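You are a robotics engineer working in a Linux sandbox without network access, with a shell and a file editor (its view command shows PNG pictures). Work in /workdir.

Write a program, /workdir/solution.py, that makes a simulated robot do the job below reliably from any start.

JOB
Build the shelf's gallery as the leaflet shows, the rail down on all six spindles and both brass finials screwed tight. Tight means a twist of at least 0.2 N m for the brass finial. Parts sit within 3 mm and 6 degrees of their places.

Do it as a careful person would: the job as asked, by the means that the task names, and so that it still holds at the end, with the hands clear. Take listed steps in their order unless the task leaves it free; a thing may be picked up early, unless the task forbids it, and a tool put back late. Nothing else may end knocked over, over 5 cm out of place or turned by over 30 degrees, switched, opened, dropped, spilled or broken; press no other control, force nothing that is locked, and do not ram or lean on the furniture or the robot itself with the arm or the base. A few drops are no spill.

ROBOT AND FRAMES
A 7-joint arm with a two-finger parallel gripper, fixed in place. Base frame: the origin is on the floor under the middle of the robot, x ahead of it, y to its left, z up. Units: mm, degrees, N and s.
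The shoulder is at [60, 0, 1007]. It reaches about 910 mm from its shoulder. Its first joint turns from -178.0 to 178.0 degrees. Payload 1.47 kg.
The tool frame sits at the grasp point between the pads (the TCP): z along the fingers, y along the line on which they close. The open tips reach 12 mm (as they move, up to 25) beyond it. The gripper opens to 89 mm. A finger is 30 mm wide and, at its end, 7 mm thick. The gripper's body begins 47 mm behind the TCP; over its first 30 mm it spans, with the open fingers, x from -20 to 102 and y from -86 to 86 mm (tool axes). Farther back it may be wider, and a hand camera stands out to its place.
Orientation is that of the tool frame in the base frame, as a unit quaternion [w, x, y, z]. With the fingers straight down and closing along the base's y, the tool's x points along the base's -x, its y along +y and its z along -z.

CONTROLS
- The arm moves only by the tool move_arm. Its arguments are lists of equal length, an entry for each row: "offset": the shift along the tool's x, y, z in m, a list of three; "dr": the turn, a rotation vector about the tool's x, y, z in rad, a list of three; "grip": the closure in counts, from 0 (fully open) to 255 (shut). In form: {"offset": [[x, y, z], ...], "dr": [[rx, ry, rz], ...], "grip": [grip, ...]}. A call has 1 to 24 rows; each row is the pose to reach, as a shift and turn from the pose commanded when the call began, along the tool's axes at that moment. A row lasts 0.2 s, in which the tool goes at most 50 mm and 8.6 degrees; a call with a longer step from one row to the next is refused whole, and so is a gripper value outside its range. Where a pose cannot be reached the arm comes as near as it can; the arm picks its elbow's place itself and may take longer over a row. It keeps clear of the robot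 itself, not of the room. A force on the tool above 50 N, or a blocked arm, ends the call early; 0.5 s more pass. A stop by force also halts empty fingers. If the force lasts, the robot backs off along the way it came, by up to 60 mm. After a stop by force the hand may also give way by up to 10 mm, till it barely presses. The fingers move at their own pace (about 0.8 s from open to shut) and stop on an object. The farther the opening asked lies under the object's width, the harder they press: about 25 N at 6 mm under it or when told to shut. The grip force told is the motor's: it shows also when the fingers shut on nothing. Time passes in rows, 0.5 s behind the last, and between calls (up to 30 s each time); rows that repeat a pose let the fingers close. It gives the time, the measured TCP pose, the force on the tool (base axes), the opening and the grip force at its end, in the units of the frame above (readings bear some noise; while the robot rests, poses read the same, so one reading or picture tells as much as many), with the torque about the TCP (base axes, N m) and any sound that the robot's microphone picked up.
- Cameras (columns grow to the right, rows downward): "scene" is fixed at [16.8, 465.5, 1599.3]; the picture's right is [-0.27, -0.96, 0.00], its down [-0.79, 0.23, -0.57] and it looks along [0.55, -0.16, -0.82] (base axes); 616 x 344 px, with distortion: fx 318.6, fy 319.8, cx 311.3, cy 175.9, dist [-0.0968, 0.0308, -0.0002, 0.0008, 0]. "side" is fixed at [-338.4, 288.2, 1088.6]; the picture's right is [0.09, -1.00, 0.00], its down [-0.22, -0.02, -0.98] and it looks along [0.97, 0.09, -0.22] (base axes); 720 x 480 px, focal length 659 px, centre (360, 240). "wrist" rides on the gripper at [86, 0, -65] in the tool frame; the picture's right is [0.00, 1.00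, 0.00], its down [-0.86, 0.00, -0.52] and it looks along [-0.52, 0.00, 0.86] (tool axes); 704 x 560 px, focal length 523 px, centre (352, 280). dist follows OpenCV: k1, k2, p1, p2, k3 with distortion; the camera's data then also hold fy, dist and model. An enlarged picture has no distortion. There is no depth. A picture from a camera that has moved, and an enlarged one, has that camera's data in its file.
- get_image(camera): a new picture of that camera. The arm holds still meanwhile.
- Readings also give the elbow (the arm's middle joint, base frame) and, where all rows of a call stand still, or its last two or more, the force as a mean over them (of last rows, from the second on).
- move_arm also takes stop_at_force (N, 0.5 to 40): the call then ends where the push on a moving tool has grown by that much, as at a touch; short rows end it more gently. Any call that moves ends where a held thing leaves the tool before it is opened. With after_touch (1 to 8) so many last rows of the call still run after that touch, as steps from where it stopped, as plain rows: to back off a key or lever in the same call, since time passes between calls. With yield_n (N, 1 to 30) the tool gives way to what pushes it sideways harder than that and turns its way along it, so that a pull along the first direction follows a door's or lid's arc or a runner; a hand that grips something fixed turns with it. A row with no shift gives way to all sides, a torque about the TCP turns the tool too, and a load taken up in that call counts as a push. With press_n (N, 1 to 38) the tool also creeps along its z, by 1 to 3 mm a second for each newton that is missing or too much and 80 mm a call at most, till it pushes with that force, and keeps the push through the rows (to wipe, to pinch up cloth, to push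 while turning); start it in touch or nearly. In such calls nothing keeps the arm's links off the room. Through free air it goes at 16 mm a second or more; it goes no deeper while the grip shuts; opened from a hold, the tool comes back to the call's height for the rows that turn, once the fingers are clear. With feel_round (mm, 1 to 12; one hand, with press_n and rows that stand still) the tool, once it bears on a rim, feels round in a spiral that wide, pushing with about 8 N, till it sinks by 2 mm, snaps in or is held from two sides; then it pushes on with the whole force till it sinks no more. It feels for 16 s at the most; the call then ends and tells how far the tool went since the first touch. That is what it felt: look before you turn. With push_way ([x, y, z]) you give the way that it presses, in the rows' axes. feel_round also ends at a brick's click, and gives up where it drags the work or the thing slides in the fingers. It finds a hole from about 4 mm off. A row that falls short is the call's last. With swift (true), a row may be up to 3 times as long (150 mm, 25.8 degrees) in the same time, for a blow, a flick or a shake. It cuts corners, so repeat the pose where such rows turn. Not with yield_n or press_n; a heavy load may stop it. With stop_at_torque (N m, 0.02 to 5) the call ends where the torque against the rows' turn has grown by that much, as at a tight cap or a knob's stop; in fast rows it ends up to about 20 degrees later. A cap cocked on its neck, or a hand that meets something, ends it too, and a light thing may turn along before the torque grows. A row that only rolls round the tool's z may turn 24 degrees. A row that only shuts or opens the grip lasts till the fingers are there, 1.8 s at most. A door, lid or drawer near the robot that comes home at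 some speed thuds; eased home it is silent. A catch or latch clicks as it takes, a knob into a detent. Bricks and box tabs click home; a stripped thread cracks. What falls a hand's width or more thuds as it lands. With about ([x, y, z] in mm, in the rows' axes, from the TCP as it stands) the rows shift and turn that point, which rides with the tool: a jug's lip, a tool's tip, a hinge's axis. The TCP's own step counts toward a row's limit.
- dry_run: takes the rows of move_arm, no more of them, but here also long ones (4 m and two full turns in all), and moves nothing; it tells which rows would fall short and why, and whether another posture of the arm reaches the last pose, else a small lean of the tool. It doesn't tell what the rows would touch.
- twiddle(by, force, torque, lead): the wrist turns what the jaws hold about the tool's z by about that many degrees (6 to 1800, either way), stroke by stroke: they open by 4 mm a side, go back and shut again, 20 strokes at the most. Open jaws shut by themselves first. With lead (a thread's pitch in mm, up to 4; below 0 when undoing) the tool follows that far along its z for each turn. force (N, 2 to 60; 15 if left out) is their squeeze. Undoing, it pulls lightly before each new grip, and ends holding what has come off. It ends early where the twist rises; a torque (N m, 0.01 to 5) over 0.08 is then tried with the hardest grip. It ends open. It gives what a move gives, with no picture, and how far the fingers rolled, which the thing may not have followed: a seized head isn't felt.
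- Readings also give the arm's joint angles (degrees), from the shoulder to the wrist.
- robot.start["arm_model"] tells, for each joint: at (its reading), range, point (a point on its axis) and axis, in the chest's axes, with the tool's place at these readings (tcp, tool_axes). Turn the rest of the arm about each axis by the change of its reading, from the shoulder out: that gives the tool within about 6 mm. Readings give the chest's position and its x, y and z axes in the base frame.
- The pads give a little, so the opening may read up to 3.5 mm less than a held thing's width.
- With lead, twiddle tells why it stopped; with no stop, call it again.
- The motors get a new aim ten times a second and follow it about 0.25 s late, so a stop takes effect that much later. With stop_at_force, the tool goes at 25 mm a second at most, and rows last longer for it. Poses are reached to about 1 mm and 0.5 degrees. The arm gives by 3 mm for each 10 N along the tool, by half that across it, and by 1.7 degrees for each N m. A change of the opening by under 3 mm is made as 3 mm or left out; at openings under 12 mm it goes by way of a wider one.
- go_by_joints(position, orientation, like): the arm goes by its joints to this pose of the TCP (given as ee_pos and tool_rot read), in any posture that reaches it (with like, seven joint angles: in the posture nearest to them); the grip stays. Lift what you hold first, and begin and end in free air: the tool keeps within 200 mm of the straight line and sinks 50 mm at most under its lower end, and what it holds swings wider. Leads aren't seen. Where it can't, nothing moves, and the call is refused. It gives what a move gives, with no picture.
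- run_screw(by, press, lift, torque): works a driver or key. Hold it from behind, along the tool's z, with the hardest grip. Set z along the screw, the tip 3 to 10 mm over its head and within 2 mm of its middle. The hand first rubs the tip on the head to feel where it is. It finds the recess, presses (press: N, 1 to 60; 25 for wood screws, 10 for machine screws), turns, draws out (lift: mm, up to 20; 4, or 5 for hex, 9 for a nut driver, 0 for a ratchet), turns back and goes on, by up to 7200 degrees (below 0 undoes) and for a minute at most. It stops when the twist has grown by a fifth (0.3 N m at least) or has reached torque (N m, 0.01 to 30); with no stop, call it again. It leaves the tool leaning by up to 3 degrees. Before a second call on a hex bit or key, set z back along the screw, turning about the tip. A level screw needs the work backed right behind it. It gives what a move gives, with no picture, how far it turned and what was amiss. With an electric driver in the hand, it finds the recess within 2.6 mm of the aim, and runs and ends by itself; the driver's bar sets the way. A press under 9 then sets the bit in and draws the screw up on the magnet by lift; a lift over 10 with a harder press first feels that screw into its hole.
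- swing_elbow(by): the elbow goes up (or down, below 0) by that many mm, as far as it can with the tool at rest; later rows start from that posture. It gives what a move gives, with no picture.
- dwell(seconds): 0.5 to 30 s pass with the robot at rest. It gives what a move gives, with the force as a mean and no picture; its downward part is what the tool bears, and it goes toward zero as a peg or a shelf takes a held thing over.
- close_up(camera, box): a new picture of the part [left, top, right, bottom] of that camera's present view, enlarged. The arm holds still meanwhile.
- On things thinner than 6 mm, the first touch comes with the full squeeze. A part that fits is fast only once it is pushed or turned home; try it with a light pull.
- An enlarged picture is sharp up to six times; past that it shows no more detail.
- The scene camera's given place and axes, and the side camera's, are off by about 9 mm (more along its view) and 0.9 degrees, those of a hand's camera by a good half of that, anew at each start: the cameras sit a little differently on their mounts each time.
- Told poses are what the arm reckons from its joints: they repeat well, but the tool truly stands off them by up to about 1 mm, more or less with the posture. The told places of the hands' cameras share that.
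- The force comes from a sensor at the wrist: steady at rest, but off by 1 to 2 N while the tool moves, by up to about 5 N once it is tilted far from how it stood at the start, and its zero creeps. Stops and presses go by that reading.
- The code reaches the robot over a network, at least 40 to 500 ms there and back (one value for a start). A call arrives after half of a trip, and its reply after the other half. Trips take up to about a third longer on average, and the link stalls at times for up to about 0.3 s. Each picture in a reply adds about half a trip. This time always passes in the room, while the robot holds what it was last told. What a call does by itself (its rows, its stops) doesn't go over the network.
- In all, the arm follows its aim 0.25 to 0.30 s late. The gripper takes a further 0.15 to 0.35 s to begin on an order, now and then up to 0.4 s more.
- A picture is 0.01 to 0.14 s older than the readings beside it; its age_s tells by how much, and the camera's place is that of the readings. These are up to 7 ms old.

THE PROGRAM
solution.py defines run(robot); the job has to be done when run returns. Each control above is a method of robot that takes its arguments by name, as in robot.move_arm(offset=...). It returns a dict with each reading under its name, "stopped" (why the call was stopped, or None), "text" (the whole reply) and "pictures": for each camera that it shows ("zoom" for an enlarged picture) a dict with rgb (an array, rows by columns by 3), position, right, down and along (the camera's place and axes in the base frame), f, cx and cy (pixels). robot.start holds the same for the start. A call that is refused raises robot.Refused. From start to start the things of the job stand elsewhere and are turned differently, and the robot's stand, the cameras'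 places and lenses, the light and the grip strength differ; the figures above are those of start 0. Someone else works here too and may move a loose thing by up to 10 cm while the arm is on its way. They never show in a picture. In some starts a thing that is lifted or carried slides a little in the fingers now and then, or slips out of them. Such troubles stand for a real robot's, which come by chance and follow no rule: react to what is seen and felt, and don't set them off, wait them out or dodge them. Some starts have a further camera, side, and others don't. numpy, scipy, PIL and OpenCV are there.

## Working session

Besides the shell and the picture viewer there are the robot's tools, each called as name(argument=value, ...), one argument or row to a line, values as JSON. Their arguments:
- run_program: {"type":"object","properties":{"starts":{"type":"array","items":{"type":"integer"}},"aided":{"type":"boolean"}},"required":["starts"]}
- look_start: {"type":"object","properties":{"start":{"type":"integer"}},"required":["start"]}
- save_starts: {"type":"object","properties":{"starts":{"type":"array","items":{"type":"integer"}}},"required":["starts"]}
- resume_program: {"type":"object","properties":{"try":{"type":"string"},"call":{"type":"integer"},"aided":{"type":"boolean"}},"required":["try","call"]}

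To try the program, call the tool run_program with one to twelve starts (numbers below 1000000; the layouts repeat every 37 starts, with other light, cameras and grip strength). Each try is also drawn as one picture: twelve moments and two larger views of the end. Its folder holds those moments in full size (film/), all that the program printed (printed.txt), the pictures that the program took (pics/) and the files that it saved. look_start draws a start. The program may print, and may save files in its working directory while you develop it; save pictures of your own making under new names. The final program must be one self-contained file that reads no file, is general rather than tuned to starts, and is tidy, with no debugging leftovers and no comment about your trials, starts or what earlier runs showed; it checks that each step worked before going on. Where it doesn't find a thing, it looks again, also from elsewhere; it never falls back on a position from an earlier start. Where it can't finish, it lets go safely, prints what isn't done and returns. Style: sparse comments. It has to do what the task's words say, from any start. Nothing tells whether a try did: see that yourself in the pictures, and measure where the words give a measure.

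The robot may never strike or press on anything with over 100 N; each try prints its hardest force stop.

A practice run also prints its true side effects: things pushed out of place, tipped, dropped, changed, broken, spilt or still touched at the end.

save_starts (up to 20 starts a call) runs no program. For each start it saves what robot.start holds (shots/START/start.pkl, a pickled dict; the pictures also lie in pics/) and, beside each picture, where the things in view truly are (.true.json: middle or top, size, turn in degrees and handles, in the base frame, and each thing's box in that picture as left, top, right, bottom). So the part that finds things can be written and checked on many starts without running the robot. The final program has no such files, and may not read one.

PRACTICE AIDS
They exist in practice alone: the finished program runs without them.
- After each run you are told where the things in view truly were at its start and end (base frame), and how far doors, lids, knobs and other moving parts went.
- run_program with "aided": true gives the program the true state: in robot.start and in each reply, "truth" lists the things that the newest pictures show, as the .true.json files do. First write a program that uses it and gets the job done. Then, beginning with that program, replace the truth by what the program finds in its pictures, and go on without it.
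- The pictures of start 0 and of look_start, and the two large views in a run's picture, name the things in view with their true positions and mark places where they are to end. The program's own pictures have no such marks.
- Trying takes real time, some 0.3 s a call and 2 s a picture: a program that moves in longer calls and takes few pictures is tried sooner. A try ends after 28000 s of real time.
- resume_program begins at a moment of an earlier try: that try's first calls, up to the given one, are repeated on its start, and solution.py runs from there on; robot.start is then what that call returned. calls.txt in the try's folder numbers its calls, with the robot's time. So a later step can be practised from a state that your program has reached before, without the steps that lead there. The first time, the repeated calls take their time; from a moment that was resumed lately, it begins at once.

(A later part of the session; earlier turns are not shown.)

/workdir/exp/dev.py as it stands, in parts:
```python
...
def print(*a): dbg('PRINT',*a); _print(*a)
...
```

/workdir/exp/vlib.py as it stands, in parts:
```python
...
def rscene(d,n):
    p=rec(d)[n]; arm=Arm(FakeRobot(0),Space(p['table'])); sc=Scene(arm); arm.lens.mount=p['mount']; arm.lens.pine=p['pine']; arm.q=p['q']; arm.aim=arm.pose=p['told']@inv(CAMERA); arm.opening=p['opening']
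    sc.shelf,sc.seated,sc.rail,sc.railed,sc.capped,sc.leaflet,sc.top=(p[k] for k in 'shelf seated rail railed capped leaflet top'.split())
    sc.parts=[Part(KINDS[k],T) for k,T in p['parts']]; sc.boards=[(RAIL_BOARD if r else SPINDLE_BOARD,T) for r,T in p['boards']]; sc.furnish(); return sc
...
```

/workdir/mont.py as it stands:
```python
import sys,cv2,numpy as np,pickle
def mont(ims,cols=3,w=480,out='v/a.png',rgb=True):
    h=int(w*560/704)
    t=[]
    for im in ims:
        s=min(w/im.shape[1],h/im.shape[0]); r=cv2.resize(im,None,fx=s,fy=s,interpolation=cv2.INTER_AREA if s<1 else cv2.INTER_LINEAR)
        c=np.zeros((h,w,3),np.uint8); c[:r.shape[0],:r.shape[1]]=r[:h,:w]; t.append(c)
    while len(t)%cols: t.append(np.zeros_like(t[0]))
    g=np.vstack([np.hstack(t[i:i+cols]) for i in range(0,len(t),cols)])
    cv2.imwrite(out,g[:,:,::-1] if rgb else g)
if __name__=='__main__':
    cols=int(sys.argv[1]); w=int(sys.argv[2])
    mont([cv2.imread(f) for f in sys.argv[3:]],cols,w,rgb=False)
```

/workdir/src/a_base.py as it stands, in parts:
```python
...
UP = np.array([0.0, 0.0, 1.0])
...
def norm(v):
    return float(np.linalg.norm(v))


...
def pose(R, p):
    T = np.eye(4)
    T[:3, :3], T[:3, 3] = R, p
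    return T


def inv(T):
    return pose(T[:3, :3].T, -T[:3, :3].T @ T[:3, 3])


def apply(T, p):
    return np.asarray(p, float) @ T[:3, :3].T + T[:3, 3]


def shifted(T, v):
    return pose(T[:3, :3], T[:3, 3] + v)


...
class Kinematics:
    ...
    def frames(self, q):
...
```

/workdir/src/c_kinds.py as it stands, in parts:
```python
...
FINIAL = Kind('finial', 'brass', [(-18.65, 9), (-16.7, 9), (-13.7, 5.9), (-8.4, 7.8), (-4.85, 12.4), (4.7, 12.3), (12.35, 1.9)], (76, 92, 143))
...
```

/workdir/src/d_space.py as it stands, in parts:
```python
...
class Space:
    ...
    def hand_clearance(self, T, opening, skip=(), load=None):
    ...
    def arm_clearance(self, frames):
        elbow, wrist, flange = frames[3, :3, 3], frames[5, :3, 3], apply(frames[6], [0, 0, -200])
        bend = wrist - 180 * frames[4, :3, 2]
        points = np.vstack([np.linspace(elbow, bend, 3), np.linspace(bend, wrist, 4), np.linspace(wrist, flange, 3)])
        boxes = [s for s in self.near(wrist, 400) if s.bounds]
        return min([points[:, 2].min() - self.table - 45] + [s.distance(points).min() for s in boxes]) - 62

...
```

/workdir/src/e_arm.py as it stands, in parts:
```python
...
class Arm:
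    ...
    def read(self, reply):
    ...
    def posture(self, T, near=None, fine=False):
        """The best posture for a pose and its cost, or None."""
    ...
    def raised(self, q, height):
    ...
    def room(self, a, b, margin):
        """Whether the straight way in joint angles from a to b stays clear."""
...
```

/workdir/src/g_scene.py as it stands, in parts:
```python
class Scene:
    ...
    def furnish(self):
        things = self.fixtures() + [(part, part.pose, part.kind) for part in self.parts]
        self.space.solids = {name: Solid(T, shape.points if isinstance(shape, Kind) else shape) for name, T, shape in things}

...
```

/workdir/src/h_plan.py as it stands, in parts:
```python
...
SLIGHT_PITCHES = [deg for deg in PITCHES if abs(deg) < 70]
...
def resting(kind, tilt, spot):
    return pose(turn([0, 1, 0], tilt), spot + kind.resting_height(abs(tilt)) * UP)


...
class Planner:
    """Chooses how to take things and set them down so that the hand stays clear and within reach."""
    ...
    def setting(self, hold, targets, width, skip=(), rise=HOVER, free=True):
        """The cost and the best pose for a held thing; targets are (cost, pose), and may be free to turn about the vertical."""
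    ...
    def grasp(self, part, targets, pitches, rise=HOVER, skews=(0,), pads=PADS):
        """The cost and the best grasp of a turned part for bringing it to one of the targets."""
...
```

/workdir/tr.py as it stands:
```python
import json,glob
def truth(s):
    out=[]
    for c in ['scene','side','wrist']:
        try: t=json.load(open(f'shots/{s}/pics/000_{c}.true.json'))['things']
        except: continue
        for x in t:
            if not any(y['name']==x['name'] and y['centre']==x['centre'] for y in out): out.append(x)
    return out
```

View /workdir/runs/035_start32/film.png

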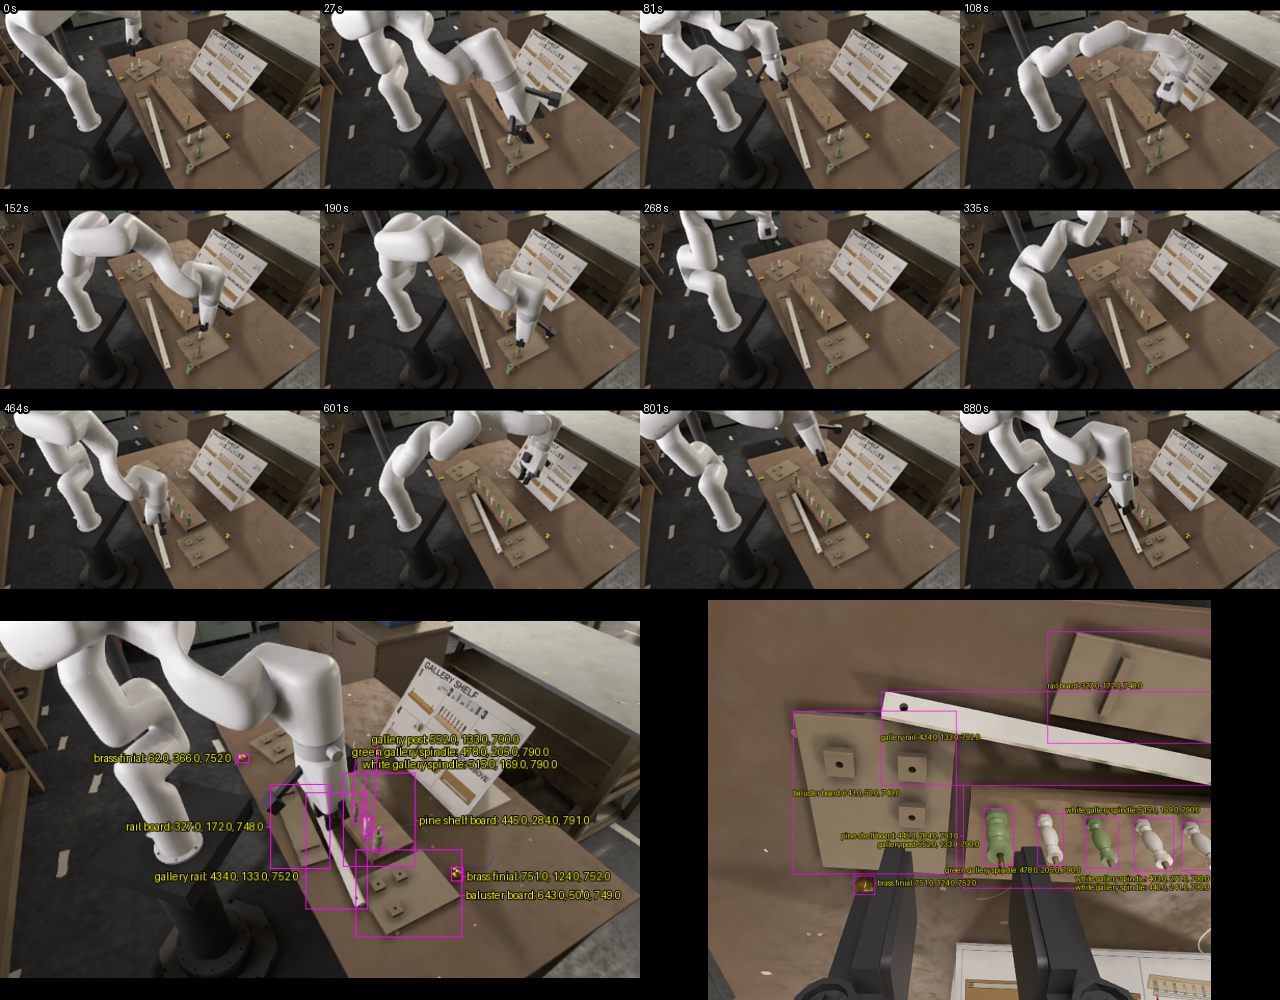

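```bash
cd /workdir && cat exp/vlib.py; cat exp/dev.py | head -150; sed -n 245,258p runs/035_start32/calls.txt | cut -c1-300
```

```text
import glob,pickle,sys,time
for f in sorted(glob.glob('/workdir/src/[a-y]_*.py')): exec(compile(open(f).read(),f,'exec'))
sys.path.insert(0,'/workdir')
from mont import mont
np.set_printoptions(suppress=True,precision=2,linewidth=170)
def draw(view,T,cont,im=None):
    im=view.rgb.copy() if im is None else im
    for pts,nr,_ in cont:
        for u,n in zip(view.project(apply(T,pts)),nr):
            cv2.line(im,tuple((u*16).astype(int)),tuple(((u+3*n)*16).astype(int)),(255,0,255),1,cv2.LINE_AA,4)
    return im
def mkview(p,lens):
    T=p['told']
    v=View(dict(right=T[:3,0],down=T[:3,1],along=T[:3,2],position=T[:3,3],rgb=cv2.imdecode(p['jpg'],1),f=p['f'],cx=p['centre'][0]+.5,cy=p['centre'][1]+.5),lens,p['opening'])
    v.tag=p['tag']; return v
def load(d,tag=None,lens=None): return [mkview(p,lens or Lens()) for p in pickle.load(open(d+'/pics.pkl','rb')) if tag is None or p['tag'].startswith(tag)]
def ba_lens(s):
    M,S=pickle.load(open('/workdir/exp/ba.pkl','rb'))[s]; L=Lens(); L.mount=M
    P=apply(S,box(range(-160,161,20),(20,50,80),[0]))
    L.pine=np.median(np.vstack([lookup(v.logs,v.project(P[v.sees(P)])) for v in load(SETS[s],'holes',L)]),0); return L,S
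from tr import truth
SETS={s:f'/workdir/runs/010_start{s}' for s in (1,4,16,20,26,35,7,23,36,19)}; SETS.update({s:f'/workdir/runs/009_start{s}' for s in (12,29)})
def true_row(s):
    b=[x for x in truth(s) if 'pine' in x['name']][0]
    S=pose(turn(UP,b['yaw']),b['centre'][:2]+[762]); return S@pose(np.eye(3),[0,-35,0])
def rec(d): return {p['n']:p for p in pickle.load(open(d+'/pics.pkl','rb'))}
def rview(d,n,R=None,final=False):
    R=R or rec(d); p=R[n]; q=R[max(R)] if final else p; L=Lens(); L.mount=q['mount']; L.pine=q['pine']; T=p['told']
    v=View(dict(right=T[:3,0],down=T[:3,1],along=T[:3,2],position=T[:3,3],rgb=cv2.imread(sorted(glob.glob(f'{d}/pics/*_wrist.png'),key=lambda f:int(f.split('/')[-1].split('_')[0]))[-len(R):][sorted(R).index(n)])[:,:,::-1].copy(),f=p['f'],cx=p['centre'][0]+.5,cy=p['centre'][1]+.5),L,p['opening'])
    v.n=n; v.rec=p; return v
KINDS={k.name:k for k in (WHITE,GREEN,POST,FINIAL)}
class FakeRobot:
    def __init__(s,n): s.start=pickle.load(open(f'/workdir/shots/{n}/start.pkl','rb'))
def rscene(d,n):
    p=rec(d)[n]; arm=Arm(FakeRobot(0),Space(p['table'])); sc=Scene(arm); arm.lens.mount=p['mount']; arm.lens.pine=p['pine']; arm.q=p['q']; arm.aim=arm.pose=p['told']@inv(CAMERA); arm.opening=p['opening']
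    sc.shelf,sc.seated,sc.rail,sc.railed,sc.capped,sc.leaflet,sc.top=(p[k] for k in 'shelf seated rail railed capped leaflet top'.split())
    sc.parts=[Part(KINDS[k],T) for k,T in p['parts']]; sc.boards=[(RAIL_BOARD if r else SPINDLE_BOARD,T) for r,T in p['boards']]; sc.furnish(); return sc
def crop(v,P,r=45,im=None,out=360):
    im=v.rgb if im is None else im; c=v.project(P); k=out/(2*r*v.scale(P))
    return cv2.warpAffine(im,np.array([[k,0,out/2-k*c[0]],[0,k,out/2-k*c[1]]]),(out,out),flags=cv2.INTER_CUBIC)
def tile(ims,cols,out='v/a.png'):
    ims=list(ims)
    while len(ims)%cols: ims.append(0*ims[0])
    cv2.imwrite(out,np.vstack([np.hstack(ims[i:i+cols]) for i in range(0,len(ims),cols)])[:,:,::-1])
def grey3(a): return (np.dstack([a]*3)*255).astype(np.uint8)


import pickle as _pk, functools as _ft, os as _os, time as _tm, traceback as _tb
np.set_printoptions(suppress=True,precision=2,linewidth=190)
_LOG=open('log.txt','w'); _print=print
def dbg(*a): _print(*a,file=_LOG,flush=True)
_PICS=[]; _N=[0]; _D=[0]; _TRUTH=[None]; _JOB=[None]
def _fmt(x):
    if isinstance(x,Part): return '%s@%s/%.0f'%(x.kind.name,np.round(x.centre,1),angle(x.axis,UP))
    if isinstance(x,Kind): return x.name
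    if isinstance(x,Grasp): return 'G(psi%.0f lean%.0f x%.0f z%.0f open%s w%.0f)'%(math.degrees(math.atan2(x.hold[0,2],-x.hold[2,2])),angle(x.tool[:3,2],-UP),x.hold[0,3],x.hold[2,3],x.opening,x.width)
    if isinstance(x,np.ndarray): return 'T%s z%s'%(np.round(x[:3,3],1),np.round(x[:3,2],2)) if x.shape==(4,4) else (str(np.round(x,1)) if x.size<8 else 'arr')
    if isinstance(x,(float,np.floating)): return '%.2f'%x
    if isinstance(x,View): return 'v%d'%x.n
    if isinstance(x,(tuple,list)): return '('+' '.join(map(_fmt,x))+')' if len(x)<7 else 'list%d'%len(x)
    if isinstance(x,(int,str,bool,np.bool_,type(None))): return str(x)
    return '.'
def _trace(cls,name,after=None,quiet=False):
    f=getattr(cls,name) if cls else globals()[name]
    def g(*a,**k):
        if not quiet: dbg('  '*_D[0]+'>',name,*[_fmt(x) for x in a[bool(cls):]])
        _D[0]+=1; t0=_tm.time()
        try: r=f(*a,**k)
        except Trouble as e: dbg('  '*_D[0]+'!',name,e); raise
        finally: _D[0]-=1
        if r is not None or after: dbg('  '*_D[0]+'<',name,_fmt(r),after(*a) if after else '','%.0fs'%(_tm.time()-t0) if _tm.time()-t0>3 else '')
        return r
    setattr(cls,name,g) if cls else globals().__setitem__(name,g)
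class _Robot:
    def __init__(s,r): s.r=r; s.start=r.start; s.Refused=r.Refused
    def __getattr__(s,n):
        def f(**k):
            try: r=getattr(s.r,n)(**k)
            except s.r.Refused as e: dbg('  '*_D[0]+'REFUSED',n,e,np.array(k.get('like',0)),np.array(k.get('position',0)),_JOB[0].arm.q); raise
            _N[0]+=1
            if r.get('truth'): _TRUTH[0]=r['truth']
            if n not in('get_image','go_by_joints','close_up','dry_run') or r.get('stopped'):
                dbg('  '*_D[0]+'#%d'%_N[0],n,len(k.get('grip',[])) or '',{a:b for a,b in k.items() if a not in('offset','dr','grip','position','orientation','like')} or '','p',np.array(r['ee_pos']),'F',np.array(r['wrist_force']),'w',r['width'],(r.get('stopped') or '').replace('the force on the tool changed by as much as was asked; the commanded pose now lies on the row\'s line, as far along as the tool got','TOUCH'),
                    *([l for l in r['text'].split('\n') if not l.startswith(('time','ee_pos','tool_rot','wrist_force','width','grasp_f','joint','elbow','chest'))] if n=='twiddle' or 'sound' in r['text'] or 'feel_round' in k or 'stop_at_torque' in k else []))
            return r
        return f
_oldlook=Arm.look
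def _look(self,*a,**k):
    v=_oldlook(self,*a,**k); v.n=_N[0]; j=_JOB[0]
    _PICS.append(dict(n=v.n,told=v.told,f=v.f,centre=v.centre,opening=v.opening,mount=self.lens.mount,pine=self.lens.pine,q=self.q,hold=j and j.hand.hold,kind=j and j.hand.kind and j.hand.kind.name,width=j and j.hand.width,ready=j and j.rail_ready,tight=j and set(j.tight),shelf=j and j.scene.shelf,seated=j and set(j.scene.seated),truth=_TRUTH[0],
        parts=j and [(p.kind.name,p.pose) for p in j.scene.parts],rail=j and j.scene.rail,railed=j and j.scene.railed,capped=j and set(j.scene.capped),boards=j and [(c is RAIL_BOARD,T) for c,T in j.scene.boards],leaflet=j and j.scene.leaflet,top=j and j.scene.top,table=self.space.table))
    return v
Arm.look=_look
_oldfit=fit
def fit(place,spreads,views,contour,reaches):
    T,share=_oldfit(place,spreads,views,contour,reaches); _LAST[:]=[share,inv(place(np.zeros(len(spreads))))@T,[v.n for v in views][:3]]
    return T,share
_LAST=[]
def _last(*a): return 'share %.2f d %s r %s %s'%(_LAST[0],_LAST[1][:3,3],np.degrees(rotvec(_LAST[1][:3,:3])),_LAST[2])
def _stock(sc,*a): return 'table %.1f rail %s boards %d leaflet %s parts %s'%(sc.space.table,_fmt(sc.rail),len(sc.boards),sc.leaflet is not None,' '.join(_fmt(p) for p in sc.parts))
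def _mh(h,v):
    if not h.kind: return 'rail hold %s pitch %.1f'%(h.hold[:3,3],90-angle(h.hold[:3,0],UP))
    return 'share %.2f d %s r %.1f v%d'%(_FH[0],_FH[1][:3,3],np.degrees(rotvec(_FH[1][:3,:3]))[1],v.n)
_FH=[0,0]; _oldfh=fit_held
def fit_held(view,kind,hold):
    r=_oldfh(view,kind,hold); _FH[:]=[r[1],inv(hold)@r[0]]; return r
_oldroute=Arm.route
def _route(self,goal):
    r=_oldroute(self,goal)
    if self.load is not None and len(r)>1: dbg('  '*_D[0]+'route',[int(self.lowest(self.model.frames(q)[0,-1])-self.space.table) for q in [self.q]+r],'turn %.0f'%np.abs(goal-self.q).max())
    return r
Arm.route=_route
_oldlearn=RodSearch.learn
def _learn(self,rail,missed): dbg('  '*_D[0]+'rods',(apply(rail,SLOTS[::7])-SLOTS[::7]).ravel(),missed); _oldlearn(self,rail,missed)
RodSearch.learn=_learn
for _n in 'restage seat_next handle_rail mount_rail cap_next resume_screwing screw'.split(): _trace(Job,_n)
for _n in 'set_down lay_rail put_away'.split(): _trace(Hand,_n)
for _n in 'land line_up'.split(): _trace(Hand,_n,None,True)
_trace(Hand,'measure_hold',_mh,True)
_oldclose=Hand.close_on
def _close(self,*a,**k): dbg('  '*_D[0]+'hover fit',_last()); return _oldclose(self,*a,**k)
Hand.close_on=_close
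_trace(Scene,'take_stock',_stock,True); _trace(Scene,'track_shelf',_last,True); _trace(Scene,'inspect',_last,True); _trace(Scene,'inspect_rail',lambda s:_fmt(s.rail),True); _trace(Scene,'survey')
_trace(Scene,'audit',lambda s,v:'seated %s railed %s capped %s'%(sorted(s.seated),s.railed,s.capped),True)
_oldst=Scene.standing
def _st(self,views,kind,*a):
    r=_oldst(self,views,kind,*a)
    if len(views)<3 or kind is FINIAL and r is not None or r is None and _LAST[0]>0.35: dbg('  '*_D[0]+'standing',kind.name,_fmt(r),_last())
    return r
Scene.standing=_st
_trace(None,'fit_rail',None,True)
_trace(None,'calibrate',None,True); _trace(Planner,'grasp',None,True); _trace(Planner,'rail_grasp',None,True)
def print(*a): dbg('PRINT',*a); _print(*a)
Job.PATIENCE=6
def main(job): job.run()
def run(robot):
    t0=_tm.time(); c0=_tm.process_time()
    try: _JOB[0]=Job(_Robot(robot)); main(_JOB[0])
    except Exception: dbg(_tb.format_exc()[-700:]); print(_tb.format_exc().split('\n')[-2][-150:])
    finally: _pk.dump(_PICS,open('pics.pkl','wb')); dbg('END calls',_N[0],'pics',len(_PICS),'real %.0f cpu %.0f'%(_tm.time()-t0,_tm.process_time()-c0))
245 463.8 s go_by_joints
246 464.1 s get_image
247 465.3 s move_arm
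248 469.3 s move_arm
249 471.1 s move_arm
250 473.4 s move_arm
251 474.8 s go_by_joints
252 476.4 s go_by_joints
253 478.2 s move_arm
254 481.6 s move_arm
255 484.0 s go_by_joints
256 484.3 s get_image
257 486.7 s go_by_joints
258 486.9 s get_image
```

```bash
cd /workdir && W=420 ./lg 035_start145 | grep -v "^#[0-9]* [0-9]* *\({'sf': [0-9.]*}\)\? *p " | sed -n '1,6p;75,175p' | cut -c1-420
```

```text
< calibrate (T[-5.1  3.1 -1.4] z[0. 0. 1.] T[446.3 428.7 761.6] z[0. 0. 1.] 0.36)  
< fit_rail (T[412.2 253.2 760. ] z[0.03 0.05 1.  ] 0.89)  21s
< take_stock None table 739.6 rail T[412.2 253.2 760. ] z[0.03 0.05 1.  ] boards 3 leaflet True parts green spindle@[183.  553.6 788.6]/1 green spindle@[736.2 177.  787.1]/0 post@[163.5 743.  769.8]/0 post@[780.8 195.9 777.9]/1 finial@[649.3 180.1 753.1]/77 finial@[289.2 645.2 761.9]/92 white spindle@[740.9 268.4 789. ]/1 white spindle@[693.2 232.2 788.1]/0 white spindle@[164.2 643.9 787.5]/0 white spindle@[127.7 596
> handle_rail
< fit_rail (T[413.  254.6 760.4] z[-0.04  0.03  1.  ] 0.85)  8s
< inspect_rail None T[413.  254.6 760.4] z[-0.04  0.03  1.  ] 26s
< track_shelf True share 0.63 d [ 4.31 -0.71 -0.2 ] r [ 0.    0.   -0.14] [196, 198, 200] 
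< audit None seated [0, 1, 2, 4, 5, 6, 7] railed False capped set() 3s
< fit_rail (T[412.6 253.6 764.8] z[0.05 0.08 1.  ] 0.76)  15s
< take_stock None table 739.6 rail T[412.6 253.6 764.8] z[0.05 0.08 1.  ] boards 3 leaflet True parts finial@[287.  645.8 761.9]/92 finial@[649.7 175.1 753. ]/76 white spindle@[127.8 596.8 787.6]/0 64s
> seat_next
< inspect white spindle@[128.2 597.2 786.6]/0 share 0.74 d [ 0.01 -0.01  0.  ] r [-0.02 -0.    0.  ] [221, 223] 21s
< grasp (3.61 G(psi0 lean0 x0 z16 open29.9 w16))  
hover fit share 0.91 d [0.   0.81 0.35] r [-0.38 -0.01  0.  ] [226]
route [65, 99, 99, 43] turn 33
< measure_hold False share 0.91 d [ 0.54 -0.59 -0.43] r -0.3 v234 
< track_shelf True share 0.64 d [3.2  1.32 0.  ] r [0.   0.   0.14] [234] 
standing white spindle 1.22 share 0.85 d [0.22 0.93 1.22] r [-0.75 -0.09 -0.  ] [240]
> handle_rail
< track_shelf True share 0.69 d [ 4.83 -0.74 -0.65] r [ 0.   0.  -0.1] [242, 244, 246] 
< audit None seated [0, 1, 2, 3, 4, 5, 6, 7] railed False capped set() 
< fit_rail (T[413.  254.6 760.4] z[ 0.04 -0.03 -1.  ] 0.86)  6s
< inspect_rail None T[413.  254.6 760.4] z[-0.04  0.03  1.  ] 15s
< rail_grasp (45.66 G(psi0 lean3 x0 z21 open36.0 w22))  
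hover fit share 1.00 d [ 0.   -0.09 -0.06] r [0.01 0.01 0.13] [260]
> mount_rail
route [61, 99, 116, 116] turn 38
< measure_hold False rail hold [-0.1  -0.49 21.39] pitch 0.1 
< track_shelf True share 0.99 d [-0.    0.06 -0.48] r [0.   0.   0.13] [267] 
rods [ 0.32  0.01 19.22  0.32  0.4  17.45] [np.False_, np.False_]
< track_shelf True share 0.57 d [ 5.14  0.42 -0.44] r [ 0.    0.   -0.07] [274, 276, 278] 
< audit None seated [0, 1, 2, 3, 4, 5, 6, 7] railed True capped set() 
> cap_next
< inspect finial@[288.3 647.2 760.7]/92 share 0.76 d [-0.02  0.04 -0.  ] r [ 0.01 -0.01 -0.  ] [282, 285] 20s
< grasp (inf None)  
> restage finial@[288.3 647.2 760.7]/92 0
< grasp (inf None)  4s
< grasp (52.94 G(psi-76 lean16 x-6 z18 open38.8 w25))  
hover fit share 0.87 d [ 0.3  -0.23  0.51] r [-0.09  0.74  0.  ] [290]
> set_down list8 True
route [63, 99, 99, 29] turn 31
< measure_hold False share 0.87 d [ 0.35 -0.71  0.2 ] r 0.3 v298 
< land -0.88  8s
< set_down finial@[243.4 476.1 751.9]/76  9s
< restage finial@[243.4 476.1 751.9]/76  26s
< inspect finial@[244.4 476.1 752.4]/78 share 0.83 d [-0.    0.   -0.02] r [ 0.09 -0.05 -0.  ] [304, 306] 8s
< grasp (inf None)  
> restage finial@[244.4 476.1 752.4]/78 1
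< grasp (87.95 G(psi-42 lean36 x-6 z18 open38.8 w25))  22s
hover fit share 0.82 d [ 1.05 -0.51 -0.23] r [-0.02 -1.31  0.  ] [310]
> set_down list15 True
! land no clear way for the arm
! set_down no clear way for the arm
! restage no clear way for the arm
! cap_next no clear way for the arm
PRINT looking again: no clear way for the arm
> put_away
route [110, 110, 54, 29] turn 74
< land -1.40  7s
> survey
REFUSED go_by_joints it found no way there; nothing moved [-11.57 -38.9   80.92 107.73  59.2   52.05 -37.  ] [  75.8   602.78 1083.67] [ 77.8 -21.8   1.9 126.7   1.9  50.2  -2.1]
REFUSED go_by_joints it found no way there; nothing moved [-11.57 -38.9   80.92 107.73  59.2   52.05 -37.  ] [  75.8   602.78 1083.67] [ 32.2 -30.6  42.1 117.   30.9  51.5 -19.9]
REFUSED go_by_joints it found no way there; nothing moved [-34.57 -38.9   80.92 107.73  59.2   52.05 -37.  ] [ 310.1   548.64 1083.67] [ 12.9   0.3  75.6 112.2  -0.2  32.5  -0.7]
REFUSED go_by_joints it found no way there; nothing moved [-34.57 -38.9   80.92 107.73  59.2   52.05 -37.  ] [ 310.1   548.64 1083.67] [ -9.3 -17.6  77.5 110.3  27.5  41.4 -17.7]
< track_shelf True share 0.63 d [ 4.54 -0.89 -0.34] r [ 0.    0.   -0.12] [324, 326, 328] 10s
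< audit None seated [0, 1, 2, 3, 4, 5, 6, 7] railed True capped set() 
< take_stock None table 739.6 rail None boards 3 leaflet True parts finial@[ 28.4 628.1 753.1]/82 finial@[649.8 175.3 753.1]/78 36s
> cap_next
< inspect finial@[650.7 175.3 752.5]/74 share 0.75 d [0.01 0.   0.01] r [-0.17 -0.05  0.  ] [347, 349] 19s
< grasp (inf None)  
> restage finial@[650.7 175.3 752.5]/74 0
< grasp (70.18 G(psi-36 lean38 x-6 z18 open38.8 w25))  4s
hover fit share 0.91 d [ 0.13 -0.13 -0.4 ] r [ 0.09 -0.63 -0.  ] [353]
> set_down list15 True
route [53, 69, 69, 29] turn 89
< measure_hold False share 0.79 d [ 2.43  0.05 -0.06] r -0.9 v361 
< land -0.80  10s
< set_down finial@[552.8 132.  758.7]/10  12s
< restage finial@[552.8 132.  758.7]/10  29s
< inspect finial@[558.9 133.4 757.7]/0 share 0.82 d [ 0.  0. -0.] r [0.31 0.53 0.  ] [367, 369] 7s
< grasp (0.44 G(psi0 lean0 x0 z16 open38.8 w25))  
hover fit share 0.92 d [-0.07  0.15  0.24] r [-1.01  1.46  0.  ] [373]
route [55, 55, 123, 123] turn 26
< measure_hold False share 0.78 d [ 0.19 -0.12  0.16] r -1.2 v379 
< track_shelf True share 0.67 d [ 4.85  0.01 -0.54] r [0.   0.   0.36] [379] 
#382 10 {'press_n': 6, 'push_way': [-0.02146471682513477, -0.0091427120368361, 0.9997278013230546], 'yield_n': 1} p [576.8 301.6 871.5] F [-0.8 -0.5  6. ] w 24.8 
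> screw 7
#384 twiddle  {'by': 1080, 'force': 15, 'torque': 0.3, 'lead': 1} p [575.2 301.2 871.6] F [0.6 0.7 0.5] w 36.7  mean force: [0.51, 0.66, 0.45] ft_torque: [-0.1, 0.07, 0.04] fingers rolled: 1080.0 strokes: 7
#385 twiddle  {'by': 1080, 'force': 15, 'torque': 0.3, 'lead': 1} p [575.5 301.7 870.7] F [0.9 0.5 0.6] w 37.4  mean force: [0.86, 0.56, 0.6] ft_torque: [-0.07, 0.13, 0.02] fingers rolled: 900.0 strokes: 6
#386 twiddle  {'by': 1080, 'force': 15, 'torque': 0.3, 'lead': 1} p [567.3 296.9 873.5] F [1.  0.5 0.7] w 37.4 the twist at the wrist rose to the torque asked for mean force: [0.9, 0.49, 0.72] ft_torque: [-0.08, 0.15, 0.02] fingers rolled: 466.0 strokes: 7 stopped: the twist at the wrist rose to the torque asked for
< track_shelf True share 0.61 d [ 1.51 -2.05 -0.08] r [ 0.    0.   -2.11] [389, 391] 
standing finial -2.28 share 0.81 d [ 0.19 -0.07 -2.28] r [ 0.32  0.65 -0.  ] [389, 391]
> cap_next
< inspect finial@[ 29.3 629.1 752.4]/78 share 0.73 d [ 0.04 -0.02 -0.01] r [-0.01  0.12 -0.  ] [394, 396] 8s
< grasp (inf None)  
> restage finial@[ 29.3 629.1 752.4]/78 0
< grasp (75.80 G(psi-42 lean36 x-6 z18 open38.8 w25))  5s
hover fit share 0.81 d [ 0.67 -0.74 -0.56] r [-0.93 -0.91  0.  ] [400]
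> set_down list15 True
! land no clear way for the arm
! set_down no clear way for the arm
! restage no clear way for the arm
! cap_next no clear way for the arm
PRINT looking again: no clear way for the arm
> put_away
route [109, 109, 54, 29] turn 11
< land -1.16  5s
```

View /workdir/runs/035_start145/film.png

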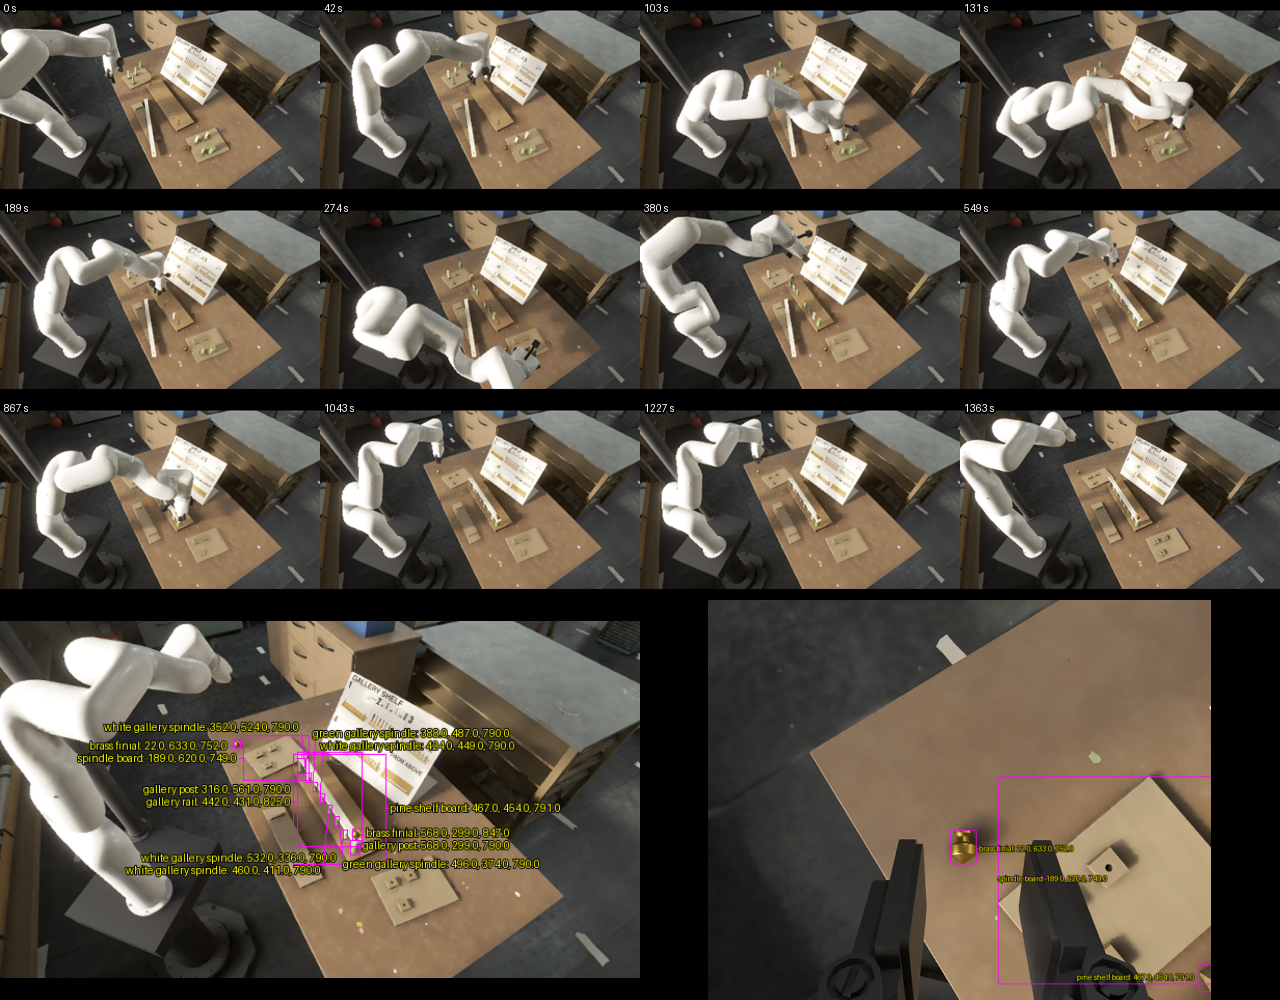

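```bash
cd /workdir && cat > /tmp/t145.py <<'E'
exec(open('exp/vlib.py').read())
d='runs/035_start145'
for n in (310,400):
    sc=rscene(d,n); pl=Planner(sc); arm=sc.arm
    part=min(sc.parts,key=lambda p:norm(p.centre-arm.pose[:3,3]))
    spots=pl.spots(part.centre,[part])
    targets=[(cost+abs(t)/2,resting(FINIAL,t,P)) for cost,P in spots for t in (0,10,-10)]
    c,g=pl.grasp(part,targets,SLIGHT_PITCHES)
    sc.parts.remove(part); sc.furnish()
    arm.load=apply(g.hold,FINIAL.points); arm.opening=24.8
    arm.q,_=arm.posture(shifted(g.tool,55*UP),arm.q,True)
    c,T=pl.setting(g.hold,targets,24.8,(),30,True)
    hov=shifted(T@inv(g.hold),30*UP); goal,cg=arm.posture(hov,fine=True)
    print(n,c,T[:3,3],'q',arm.q,'goal',goal,cg,'coarse',arm.posture(T@inv(g.hold)))
    for q in (arm.q,goal):
        F=arm.model.frames(q)[0]; print('  clear',sc.space.hand_clearance(F[-1],24.8,load=arm.load),sc.space.arm_clearance(F))
    for h in (55,70,85,100,120,150,200,290):
        a,b=(arm.raised(q,sc.space.table+h) for q in (arm.q,goal))
        print(h,arm.room(arm.q,a,12),arm.room(b,goal,12),arm.room(a,b,12),b,sc.space.arm_clearance(arm.model.frames(b)[0]))
E
python3 /tmp/t145.py
```

```text
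310 24.005621394294565 [232.44 447.82 759.49] q [ 57.96  13.43   3.13 146.96 -27.   -16.95  14.  ] goal [70.68 42.52 -0.48 83.01 -2.2  86.37 -4.  ] 0.3646690239366346 coarse (array([70.87, 45.27, -0.76, 83.57, -2.02, 83.07, -4.  ]), np.float64(0.43140547563992837))
  clear 30.0 136.61554880586175
  clear 7.368002243320575 81.98118942249315
55 True False False [70.49 40.49 -0.2  82.11 -2.36 89.31 -4.  ] 106.42320833521043
70 True False False [70.36 39.4  -0.01 81.37 -2.46 91.15 -4.  ] 121.16073166725343
85 True False True [70.22 38.4   0.19 80.48 -2.56 93.04 -4.  ] 135.9376925798682
100 True False True [70.07 37.5   0.41 79.43 -2.66 94.99 -4.  ] 150.74587343307442
120 True False True [69.86 36.47  0.74 77.78 -2.8  97.68 -4.  ] 170.52836820787303
150 True False True [ 69.53  35.3    1.28  74.71  -3.04 101.92  -4.  ] 200.26397972147066
200 True False True [ 71.03  34.53  -0.9   67.78  -2.19 109.59  -5.  ] 249.93586433098187
290 True False True [ 71.19  39.83  -1.36  44.17  -2.32 127.88  -6.  ] 309.9903947703118
400 31.185821555118146 [229.17 449.06 759.49] q [ 72.46  29.22  19.42 122.25  -2.51  -4.45 -14.  ] goal [71.49 42.54 -1.15 82.98 -1.65 86.39 -4.  ] 0.5092167413664158 coarse (array([71.65, 45.29, -1.37, 83.54, -1.47, 83.08, -4.  ]), np.float64(0.5577301438396427))
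  clear 30.0 137.22196317046064
  clear 8.81824113874508 82.03774051551514
55 True False False [71.34 40.51 -0.92 82.08 -1.8  89.32 -4.  ] 106.39203590861803
70 True False False [71.23 39.42 -0.77 81.34 -1.9  91.16 -4.  ] 121.08818092968815
85 True False True [71.11 38.42 -0.6  80.45 -1.99 93.05 -4.  ] 135.82994271554495
100 True False True [70.98 37.52 -0.41 79.4  -2.09 95.   -4.  ] 150.60783257803524
120 True False True [70.8  36.48 -0.14 77.75 -2.23 97.69 -4.  ] 170.35596855928597
150 True False True [ 70.49  35.31   0.33  74.68  -2.46 101.93  -4.  ] 200.04981320833105
200 True False True [ 72.03  34.56  -1.95  67.73  -1.58 109.61  -5.  ] 249.66988743146635
290 True False True [ 72.08  39.89  -2.63  44.08  -1.5  127.92  -6.  ] 310.81943357648566
```

```bash
cd /workdir && W=260 ./lg 035_start36 | grep -n "track_shelf\|twiddle\|PRINT\|^> \(lay\|screw\|mount\|handle\)" | cut -c1-260
```

```text
4:> handle_rail
15:> lay_rail list152
26:< track_shelf False share 0.04 d [ 1.4  -0.18 -0.17] r [0.   0.   0.01] [63, 65, 67] 
27:< track_shelf True share 0.80 d [ 6.86  0.97 -0.4 ] r [0.   0.   0.36] [63, 65, 67] 
31:> handle_rail
42:> lay_rail list84
53:< track_shelf True share 0.84 d [ 5.17 -0.12  0.02] r [ 0.    0.   -0.01] [110, 112, 114] 
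57:> handle_rail
68:> lay_rail list84
79:< track_shelf True share 0.78 d [ 4.8   0.08 -0.29] r [ 0.    0.   -0.05] [155, 157, 159] 
83:> handle_rail
94:> lay_rail list88
105:< track_shelf True share 0.82 d [ 5.08 -0.17 -0.1 ] r [0.   0.   0.03] [202, 204, 206] 
109:> handle_rail
120:> lay_rail list28
131:< track_shelf True share 0.84 d [ 4.9  -0.    0.21] r [0.   0.   0.05] [250, 252, 254] 
135:> handle_rail
150:< track_shelf True share 0.96 d [4.93 0.54 0.18] r [ 0.    0.   -0.07] [289] 
168:< track_shelf True share 0.31 d [0.92 0.2  0.41] r [ 0.    0.   -0.01] [311] 
186:< track_shelf True share 0.49 d [ 0.27 -0.19  0.14] r [0.   0.   0.01] [333] 
204:< track_shelf True share 0.39 d [ 2.36  0.01 -0.07] r [0.   0.   0.02] [355] 
222:< track_shelf True share 0.60 d [ 3.06 -0.1  -0.1 ] r [ 0.    0.   -0.03] [376] 
240:< track_shelf True share 1.00 d [ 5.1  -0.05  0.11] r [0.   0.   0.05] [399] 
258:< track_shelf True share 0.78 d [5.32 0.25 0.19] r [ 0.    0.   -0.05] [422] 
277:< track_shelf True share 0.42 d [0.6  0.1  0.11] r [0.   0.   0.08] [447] 
284:> handle_rail
285:< track_shelf True share 0.71 d [ 4.88 -0.36  0.15] r [0.   0.   0.01] [455, 457, 459] 
296:> mount_rail
299:< track_shelf True share 1.00 d [0.   0.33 0.  ] r [ 0.    0.   -0.04] [480] 
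306:< track_shelf True share 0.20 d [ 2.36 -0.3  -0.03] r [0.   0.   0.03] [487, 489, 491] 
339:< track_shelf True share 0.77 d [4.62 0.96 0.07] r [0.  0.  0.1] [529] 
344:> screw 0
345:#534 twiddle  {'by': 1080, 'force': 15, 'torque': 0.3, 'lead': 1} p [315.9 528.1 869.3] F [ 0.1 -0.1  0. ] w 37.3  mean force: [0.04, -0.13, -0.04] ft_torque: [0.01, 0.04, 0.04] fingers rolled: 1080.0 strokes: 7
346:#535 twiddle  {'by': 1080, 'force': 15, 'torque': 0.3, 'lead': 1} p [314.8 527.9 868.3] F [ 0.3  0.  -0.2] w 37.3  mean force: [0.41, 0.14, -0.17] ft_torque: [0.0, 0.05, 0.04] fingers rolled: 880.0 strokes: 6
347:#536 twiddle  {'by': 1080, 'force': 15, 'torque': 0.3, 'lead': 1} p [314.9 527.4 867.8] F [ 0.2 -0.1  0. ] w 37.5 the twist at the wrist rose to the torque asked for mean force: [0.2, -0.04, 0.02] ft_torque: [0.01, 0.03, 0.05] fingers rolled: 206.0 strokes
349:< track_shelf True share 0.79 d [ 5.29 -1.93  0.27] r [0.  0.  0.3] [539, 541] 
403:< track_shelf True share 0.78 d [ 5.03 -0.1  -0.32] r [ 0.    0.   -0.17] [596] 
409:< track_shelf True share 0.73 d [ 4.78  0.14 -0.33] r [0.   0.   0.03] [602] 
414:> screw 7
415:#607 twiddle  {'by': 1080, 'force': 15, 'torque': 0.3, 'lead': 1} p [629.6 337.6 868.8] F [ 0.  -0.3  0.1] w 36.3  mean force: [0.05, 0.0, 0.13] ft_torque: [0.04, -0.02, 0.05] fingers rolled: 1070.0 strokes: 7
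416:#608 twiddle  {'by': 1080, 'force': 15, 'torque': 0.3, 'lead': 1} p [630.2 337.2 866.6] F [-0.5 -0.1  0.4] w 37.3  mean force: [-0.33, -0.05, 0.4] ft_torque: [0.01, -0.07, 0.04] fingers rolled: 900.0 strokes: 6
417:#609 twiddle  {'by': 1080, 'force': 15, 'torque': 0.3, 'lead': 1} p [629.8 336.8 867.3] F [0.1 0.  0.2] w 37.3 the twist at the wrist rose to the torque asked for mean force: [0.05, 0.06, 0.18] ft_torque: [-0.01, 0.02, 0.03] fingers rolled: 206.0 strokes: 
419:< track_shelf True share 0.29 d [1.87 0.21 0.16] r [ 0.  0. -1.] [612, 614] 
422:PRINT the gallery is built
```

```bash
cd /workdir && W=200 ./lg 035_start36 | sed -n '1,140p' | grep -v "take_stock\|audit\|put_away\|survey\|REFUSED" | cut -c1-170
```

```text
< calibrate (T[ 0.9 -2.1 -4.6] z[-0.01 -0.    1.  ] T[449.7 377.4 761.6] z[0. 0. 1.] 0.35)  
< fit_rail (T[369.7 206.6 746.5] z[0.04 0.05 1.  ] 0.96)  17s
> handle_rail
< fit_rail (T[369.9 206.8 746.3] z[0.   0.01 1.  ] 0.95)  12s
< inspect_rail None T[369.9 206.8 746.3] z[-0.   -0.01 -1.  ] 29s
< rail_grasp (inf None)  
< rail_grasp (306.13 G(psi-180 lean0 x55 z24 open36.00000000004084 w22))  15s
#42 2  p [439.4  84.9 907.1] F [0.  0.4 0.2] w 36.1 
hover fit share 1.00 d [-0.    0.31 -0.18] r [-0.01 -0.01  0.06] [45]
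#46 1  p [329.3 243.7 824.8] F [-0.1  0.   0.4] w 36.1 
#47 16 {'sf': 4.0} p [329.5 244.1 769.6] F [0.1 0.4 0. ] w 36.1 
#48 2  p [329.4 244.  769.6] F [-0.3  0.1  0.6] w 22.1 
#49 8  p [329.3 243.9 825.7] F [-0.5  0.3 -0.3] w 22.1 
> lay_rail list152
route [55, 100, 99, 38] turn 54
< measure_hold True rail hold [52.88  0.69 31.31] pitch -7.9 
#55 1  p [393.1 349.7 814.4] F [-0.6  0.9 -0.4] w 22.3 
#56 14 {'sf': 2.5} p [393.3 349.9 785.9] F [-0.5  0.5 -0.3] w 22.3 stopped in row 12: TOUCH
< land -0.36  10s
#57 2  p [393.2 349.9 785.7] F [-0.7  0.4  0. ] w 25.3 
#58 10 {'sf': 6} p [381.4 358.2 785.5] F [-0.5  1.   0.2] w 25.3 
#59 2  p [381.6 358.  785.5] F [-0.6  0.7  0.2] w 29.2 
#60 4  p [347.4 391.4 812.7] F [-0.7  0.7  0.1] w 29.2 
< track_shelf False share 0.04 d [ 1.4  -0.18 -0.17] r [0.   0.   0.01] [63, 65, 67] 
< track_shelf True share 0.80 d [ 6.86  0.97 -0.4 ] r [0.   0.   0.36] [63, 65, 67] 
< fit_rail (T[456.  366.6 765.2] z[-0.03 -0.06  1.  ] 0.84)  9s
> handle_rail
< fit_rail (T[456.3 366.5 765.3] z[-0.04 -0.06  1.  ] 0.98)  4s
< inspect_rail None T[456.3 366.5 765.3] z[ 0.04  0.06 -1.  ] 21s
< rail_grasp (inf None)  
< rail_grasp (306.48 G(psi-180 lean4 x55 z18 open36.00000000004084 w22))  4s
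#90 2  p [513.6 486.4 933. ] F [0.1 0.8 0. ] w 36.3 
hover fit share 1.00 d [ 0.   -0.11 -0.12] r [ 0.   -0.02  0.03] [93]
#94 1  p [417.2 326.7 834.3] F [-0.2  0.4  0.1] w 36.3 
#95 16 {'sf': 4.0} p [417.1 327.  779.3] F [-0.3  0.3  0.5] w 36.3 
#96 2  p [417.  327.  779.2] F [-0.3  0.3  0.3] w 22.1 
#97 8  p [416.4 327.2 834.5] F [ 0.1  0.1 -0.7] w 22.1 
> lay_rail list84
route [60, 69, 69, 35] turn 79
< measure_hold False rail hold [54.61  0.15 18.21] pitch -0.2 
#102 1  p [443.2 382.6 810.9] F [-0.5  0.8 -0.7] w 22.1 
#103 14 {'sf': 2.5} p [444.1 382.6 783.5] F [-0.3  0.9  0.1] w 22.1 stopped in row 10: TOUCH
< land 0.51  9s
#104 2  p [444.2 382.5 783.5] F [-0.4  0.8  0. ] w 25.3 
#105 10 {'sf': 6} p [429.3 385.2 783.5] F [-0.8  0.9 -0.3] w 26.0 
#106 2  p [430.1 384.6 783.6] F [-0.5  0.9 -0.2] w 28.8 
#107 4  p [383.4 394.5 810.9] F [-0.3  1.  -0.1] w 28.8 
< track_shelf True share 0.84 d [ 5.17 -0.12  0.02] r [ 0.    0.   -0.01] [110, 112, 114] 
< fit_rail (T[468.8 433.2 769. ] z[ 0.06 -0.02  1.  ] 0.84)  
> handle_rail
< fit_rail (T[469.2 433.3 768.5] z[-0.  0. -1.] 0.96)  5s
< inspect_rail None T[469.2 433.3 768.5] z[-0.  0. -1.] 19s
< rail_grasp (inf None)  
< rail_grasp (309.42 G(psi-180 lean0 x55 z18 open36.00000000004084 w22))  
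#135 2  p [394.9 604.8 887.9] F [-0.7  0.5 -0.3] w 36.1 
hover fit share 1.00 d [ 0.   -0.25  0.24] r [-0.01  0.    0.04] [138]
#139 1  p [456.  380.2 841.1] F [-0.4  0.3 -0.5] w 36.1 
#140 17 {'sf': 4.0} p [455.2 380.  786.3] F [-0.2  0.1 -0.3] w 36.1 
#141 2  p [455.2 380.  786.3] F [-0.2  0.  -0.3] w 22.1 
#142 8  p [455.1 379.4 840.8] F [-0.5  0.4 -1.1] w 22.1 
> lay_rail list84
route [76, 99, 99, 35] turn 83
< measure_hold False rail hold [55.22  0.12 18.12] pitch -0.3 
#147 1  p [443.5 380.9 810.9] F [-0.5  1.  -0.7] w 22.1 
#148 14 {'sf': 2.5} p [443.6 381.1 783.5] F [-0.9  0.6  0.3] w 22.1 stopped in row 11: TOUCH
< land 0.14  10s
#149 2  p [443.6 381.1 783.5] F [-0.5  0.8 -0.2] w 25.3 
#150 10 {'sf': 6} p [430.1 384.3 784.3] F [-1.   0.2  3.7] w 22.1 
#151 2  p [430.6 384.1 783.2] F [-0.3  0.8 -0.3] w 28.8 
#152 4  p [383.2 393.  810.9] F [-0.3  1.  -0.3] w 28.8 
< track_shelf True share 0.78 d [ 4.8   0.08 -0.29] r [ 0.    0.   -0.05] [155, 157, 159] 
< fit_rail (T[469.8 432.4 767.9] z[-0.02  0.01  1.  ] 0.93)  
> handle_rail
< fit_rail (T[470.  432.3 768.6] z[ 0. -0.  1.] 0.94)  8s
< inspect_rail None T[470.  432.3 768.6] z[-0.  0. -1.] 24s
< rail_grasp (inf None)  
< rail_grasp (313.72 G(psi-180 lean0 x55 z18 open36.00000000004084 w22))  6s
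#181 2  p [364.2 582.5 864.4] F [-0.7  1.1 -0.1] w 36.1 
hover fit share 1.00 d [ 0.    0.16 -0.11] r [ 0.   -0.03 -0.  ] [185]
#186 1  p [458.2 378.9 841.8] F [0.1 0.  0.1] w 36.1 
#187 16 {'sf': 4.0} p [457.9 378.3 785.9] F [ 0.   0.  -0.1] w 36.1 
#188 2  p [457.9 378.4 786.4] F [0.1 0.4 0.4] w 22.1 
#189 8  p [458.8 378.2 842.1] F [-0.2  0.4 -0.6] w 22.1 
> lay_rail list88
route [76, 99, 99, 35] turn 85
< measure_hold False rail hold [55.21  0.1  18.52] pitch -0.2 
#194 1  p [443.2 382.1 811.5] F [-0.3  0.7 -0.7] w 22.1 
#195 14 {'sf': 2.5} p [443.5 382.3 783.9] F [-0.3  1.   0.5] w 22.1 stopped in row 11: TOUCH
< land 0.62  9s
#196 2  p [442.7 381.7 783.8] F [-0.6  1.   0.2] w 25.3 
#197 10 {'sf': 6} p [429.7 383.9 784.9] F [0.4 0.2 3.5] w 24.8 
#198 2  p [428.9 384.4 783.7] F [-0.4  0.4 -0.4] w 28.8 
#199 4  p [382.5 393.5 811.2] F [ 0.1  0.5 -0.2] w 28.8 
< track_shelf True share 0.82 d [ 5.08 -0.17 -0.1 ] r [0.   0.   0.03] [202, 204, 206] 
< fit_rail (T[466.3 432.9 772.9] z[ 0.96 -0.29 -0.  ] 0.93)  5s
> handle_rail
< fit_rail (T[466.3 433.2 772.6] z[ 0.96 -0.3  -0.  ] 0.95)  
< inspect_rail None T[466.3 433.2 772.6] z[ 0.96 -0.3  -0.  ] 20s
< rail_grasp (inf None)  
< rail_grasp (158.53 G(psi-63 lean0 x0 z22 open27.000000000034568 w13))  
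#229 2  p [370.4 575.2 869.6] F [-0.2  0.8 -0.1] w 28.8 
hover fit share 1.00 d [ 0.   -0.08  0.26] r [ 0.05  0.01 -0.08] [233]
#234 1  p [466.  433.  849.3] F [0.1 0.  0. ] w 28.8 
#235 17 {'sf': 4.0} p [466.6 433.1 794.5] F [ 0.1  0.2 -0.4] w 28.8 
#236 2  p [466.6 433.  794.5] F [0.1 0.1 0. ] w 12.9 
#237 8  p [466.6 432.7 848.9] F [ 0.  -0.2 -0.9] w 12.9 
> lay_rail list28
route [75, 149, 149, 46] turn 114
< measure_hold False rail hold [ 0.08  0.31 21.65] pitch -0.2 
#242 1  p [379.8 307.  810.3] F [ 0.1  0.  -0.8] w 12.9 
#243 14 {'sf': 2.5} p [379.7 307.  783.7] F [-0.5  0.5  0.3] w 12.9 stopped in row 10: TOUCH
< land 1.08  10s
#244 2  p [379.7 307.  783.7] F [-0.3  0.1 -0.2] w 16.1 
#245 10 {'sf': 6} p [389.4 316.9 783.9] F [ 0.   0.  -0.4] w 16.1 
#246 2  p [389.4 316.8 783.9] F [-0.2 -0.1 -0.2] w 20.0 
#247 4  p [418.4 345.8 820.2] F [-0.2  0.3 -0.1] w 20.0 
< track_shelf True share 0.84 d [ 4.9  -0.    0.21] r [0.   0.   0.05] [250, 252, 254] 
< fit_rail (T[373.9 299.  763.8] z[0.01 0.01 1.  ] 0.98)  
> handle_rail
< fit_rail (T[373.9 299.1 763. ] z[-0.01 -0.01  1.  ] 0.94)  7s
< inspect_rail None T[373.9 299.1 763. ] z[-0.01 -0.01  1.  ] 23s
< rail_grasp (37.32 G(psi0 lean1 x0 z18 open36.0 w22))  
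> seat_next
< inspect green spindle@[212.1 545.8 787.5]/0 share 0.87 d [ 0.   -0.01 -0.01] r [-0.    0.01 -0.  ] [276, 278] 8s
```

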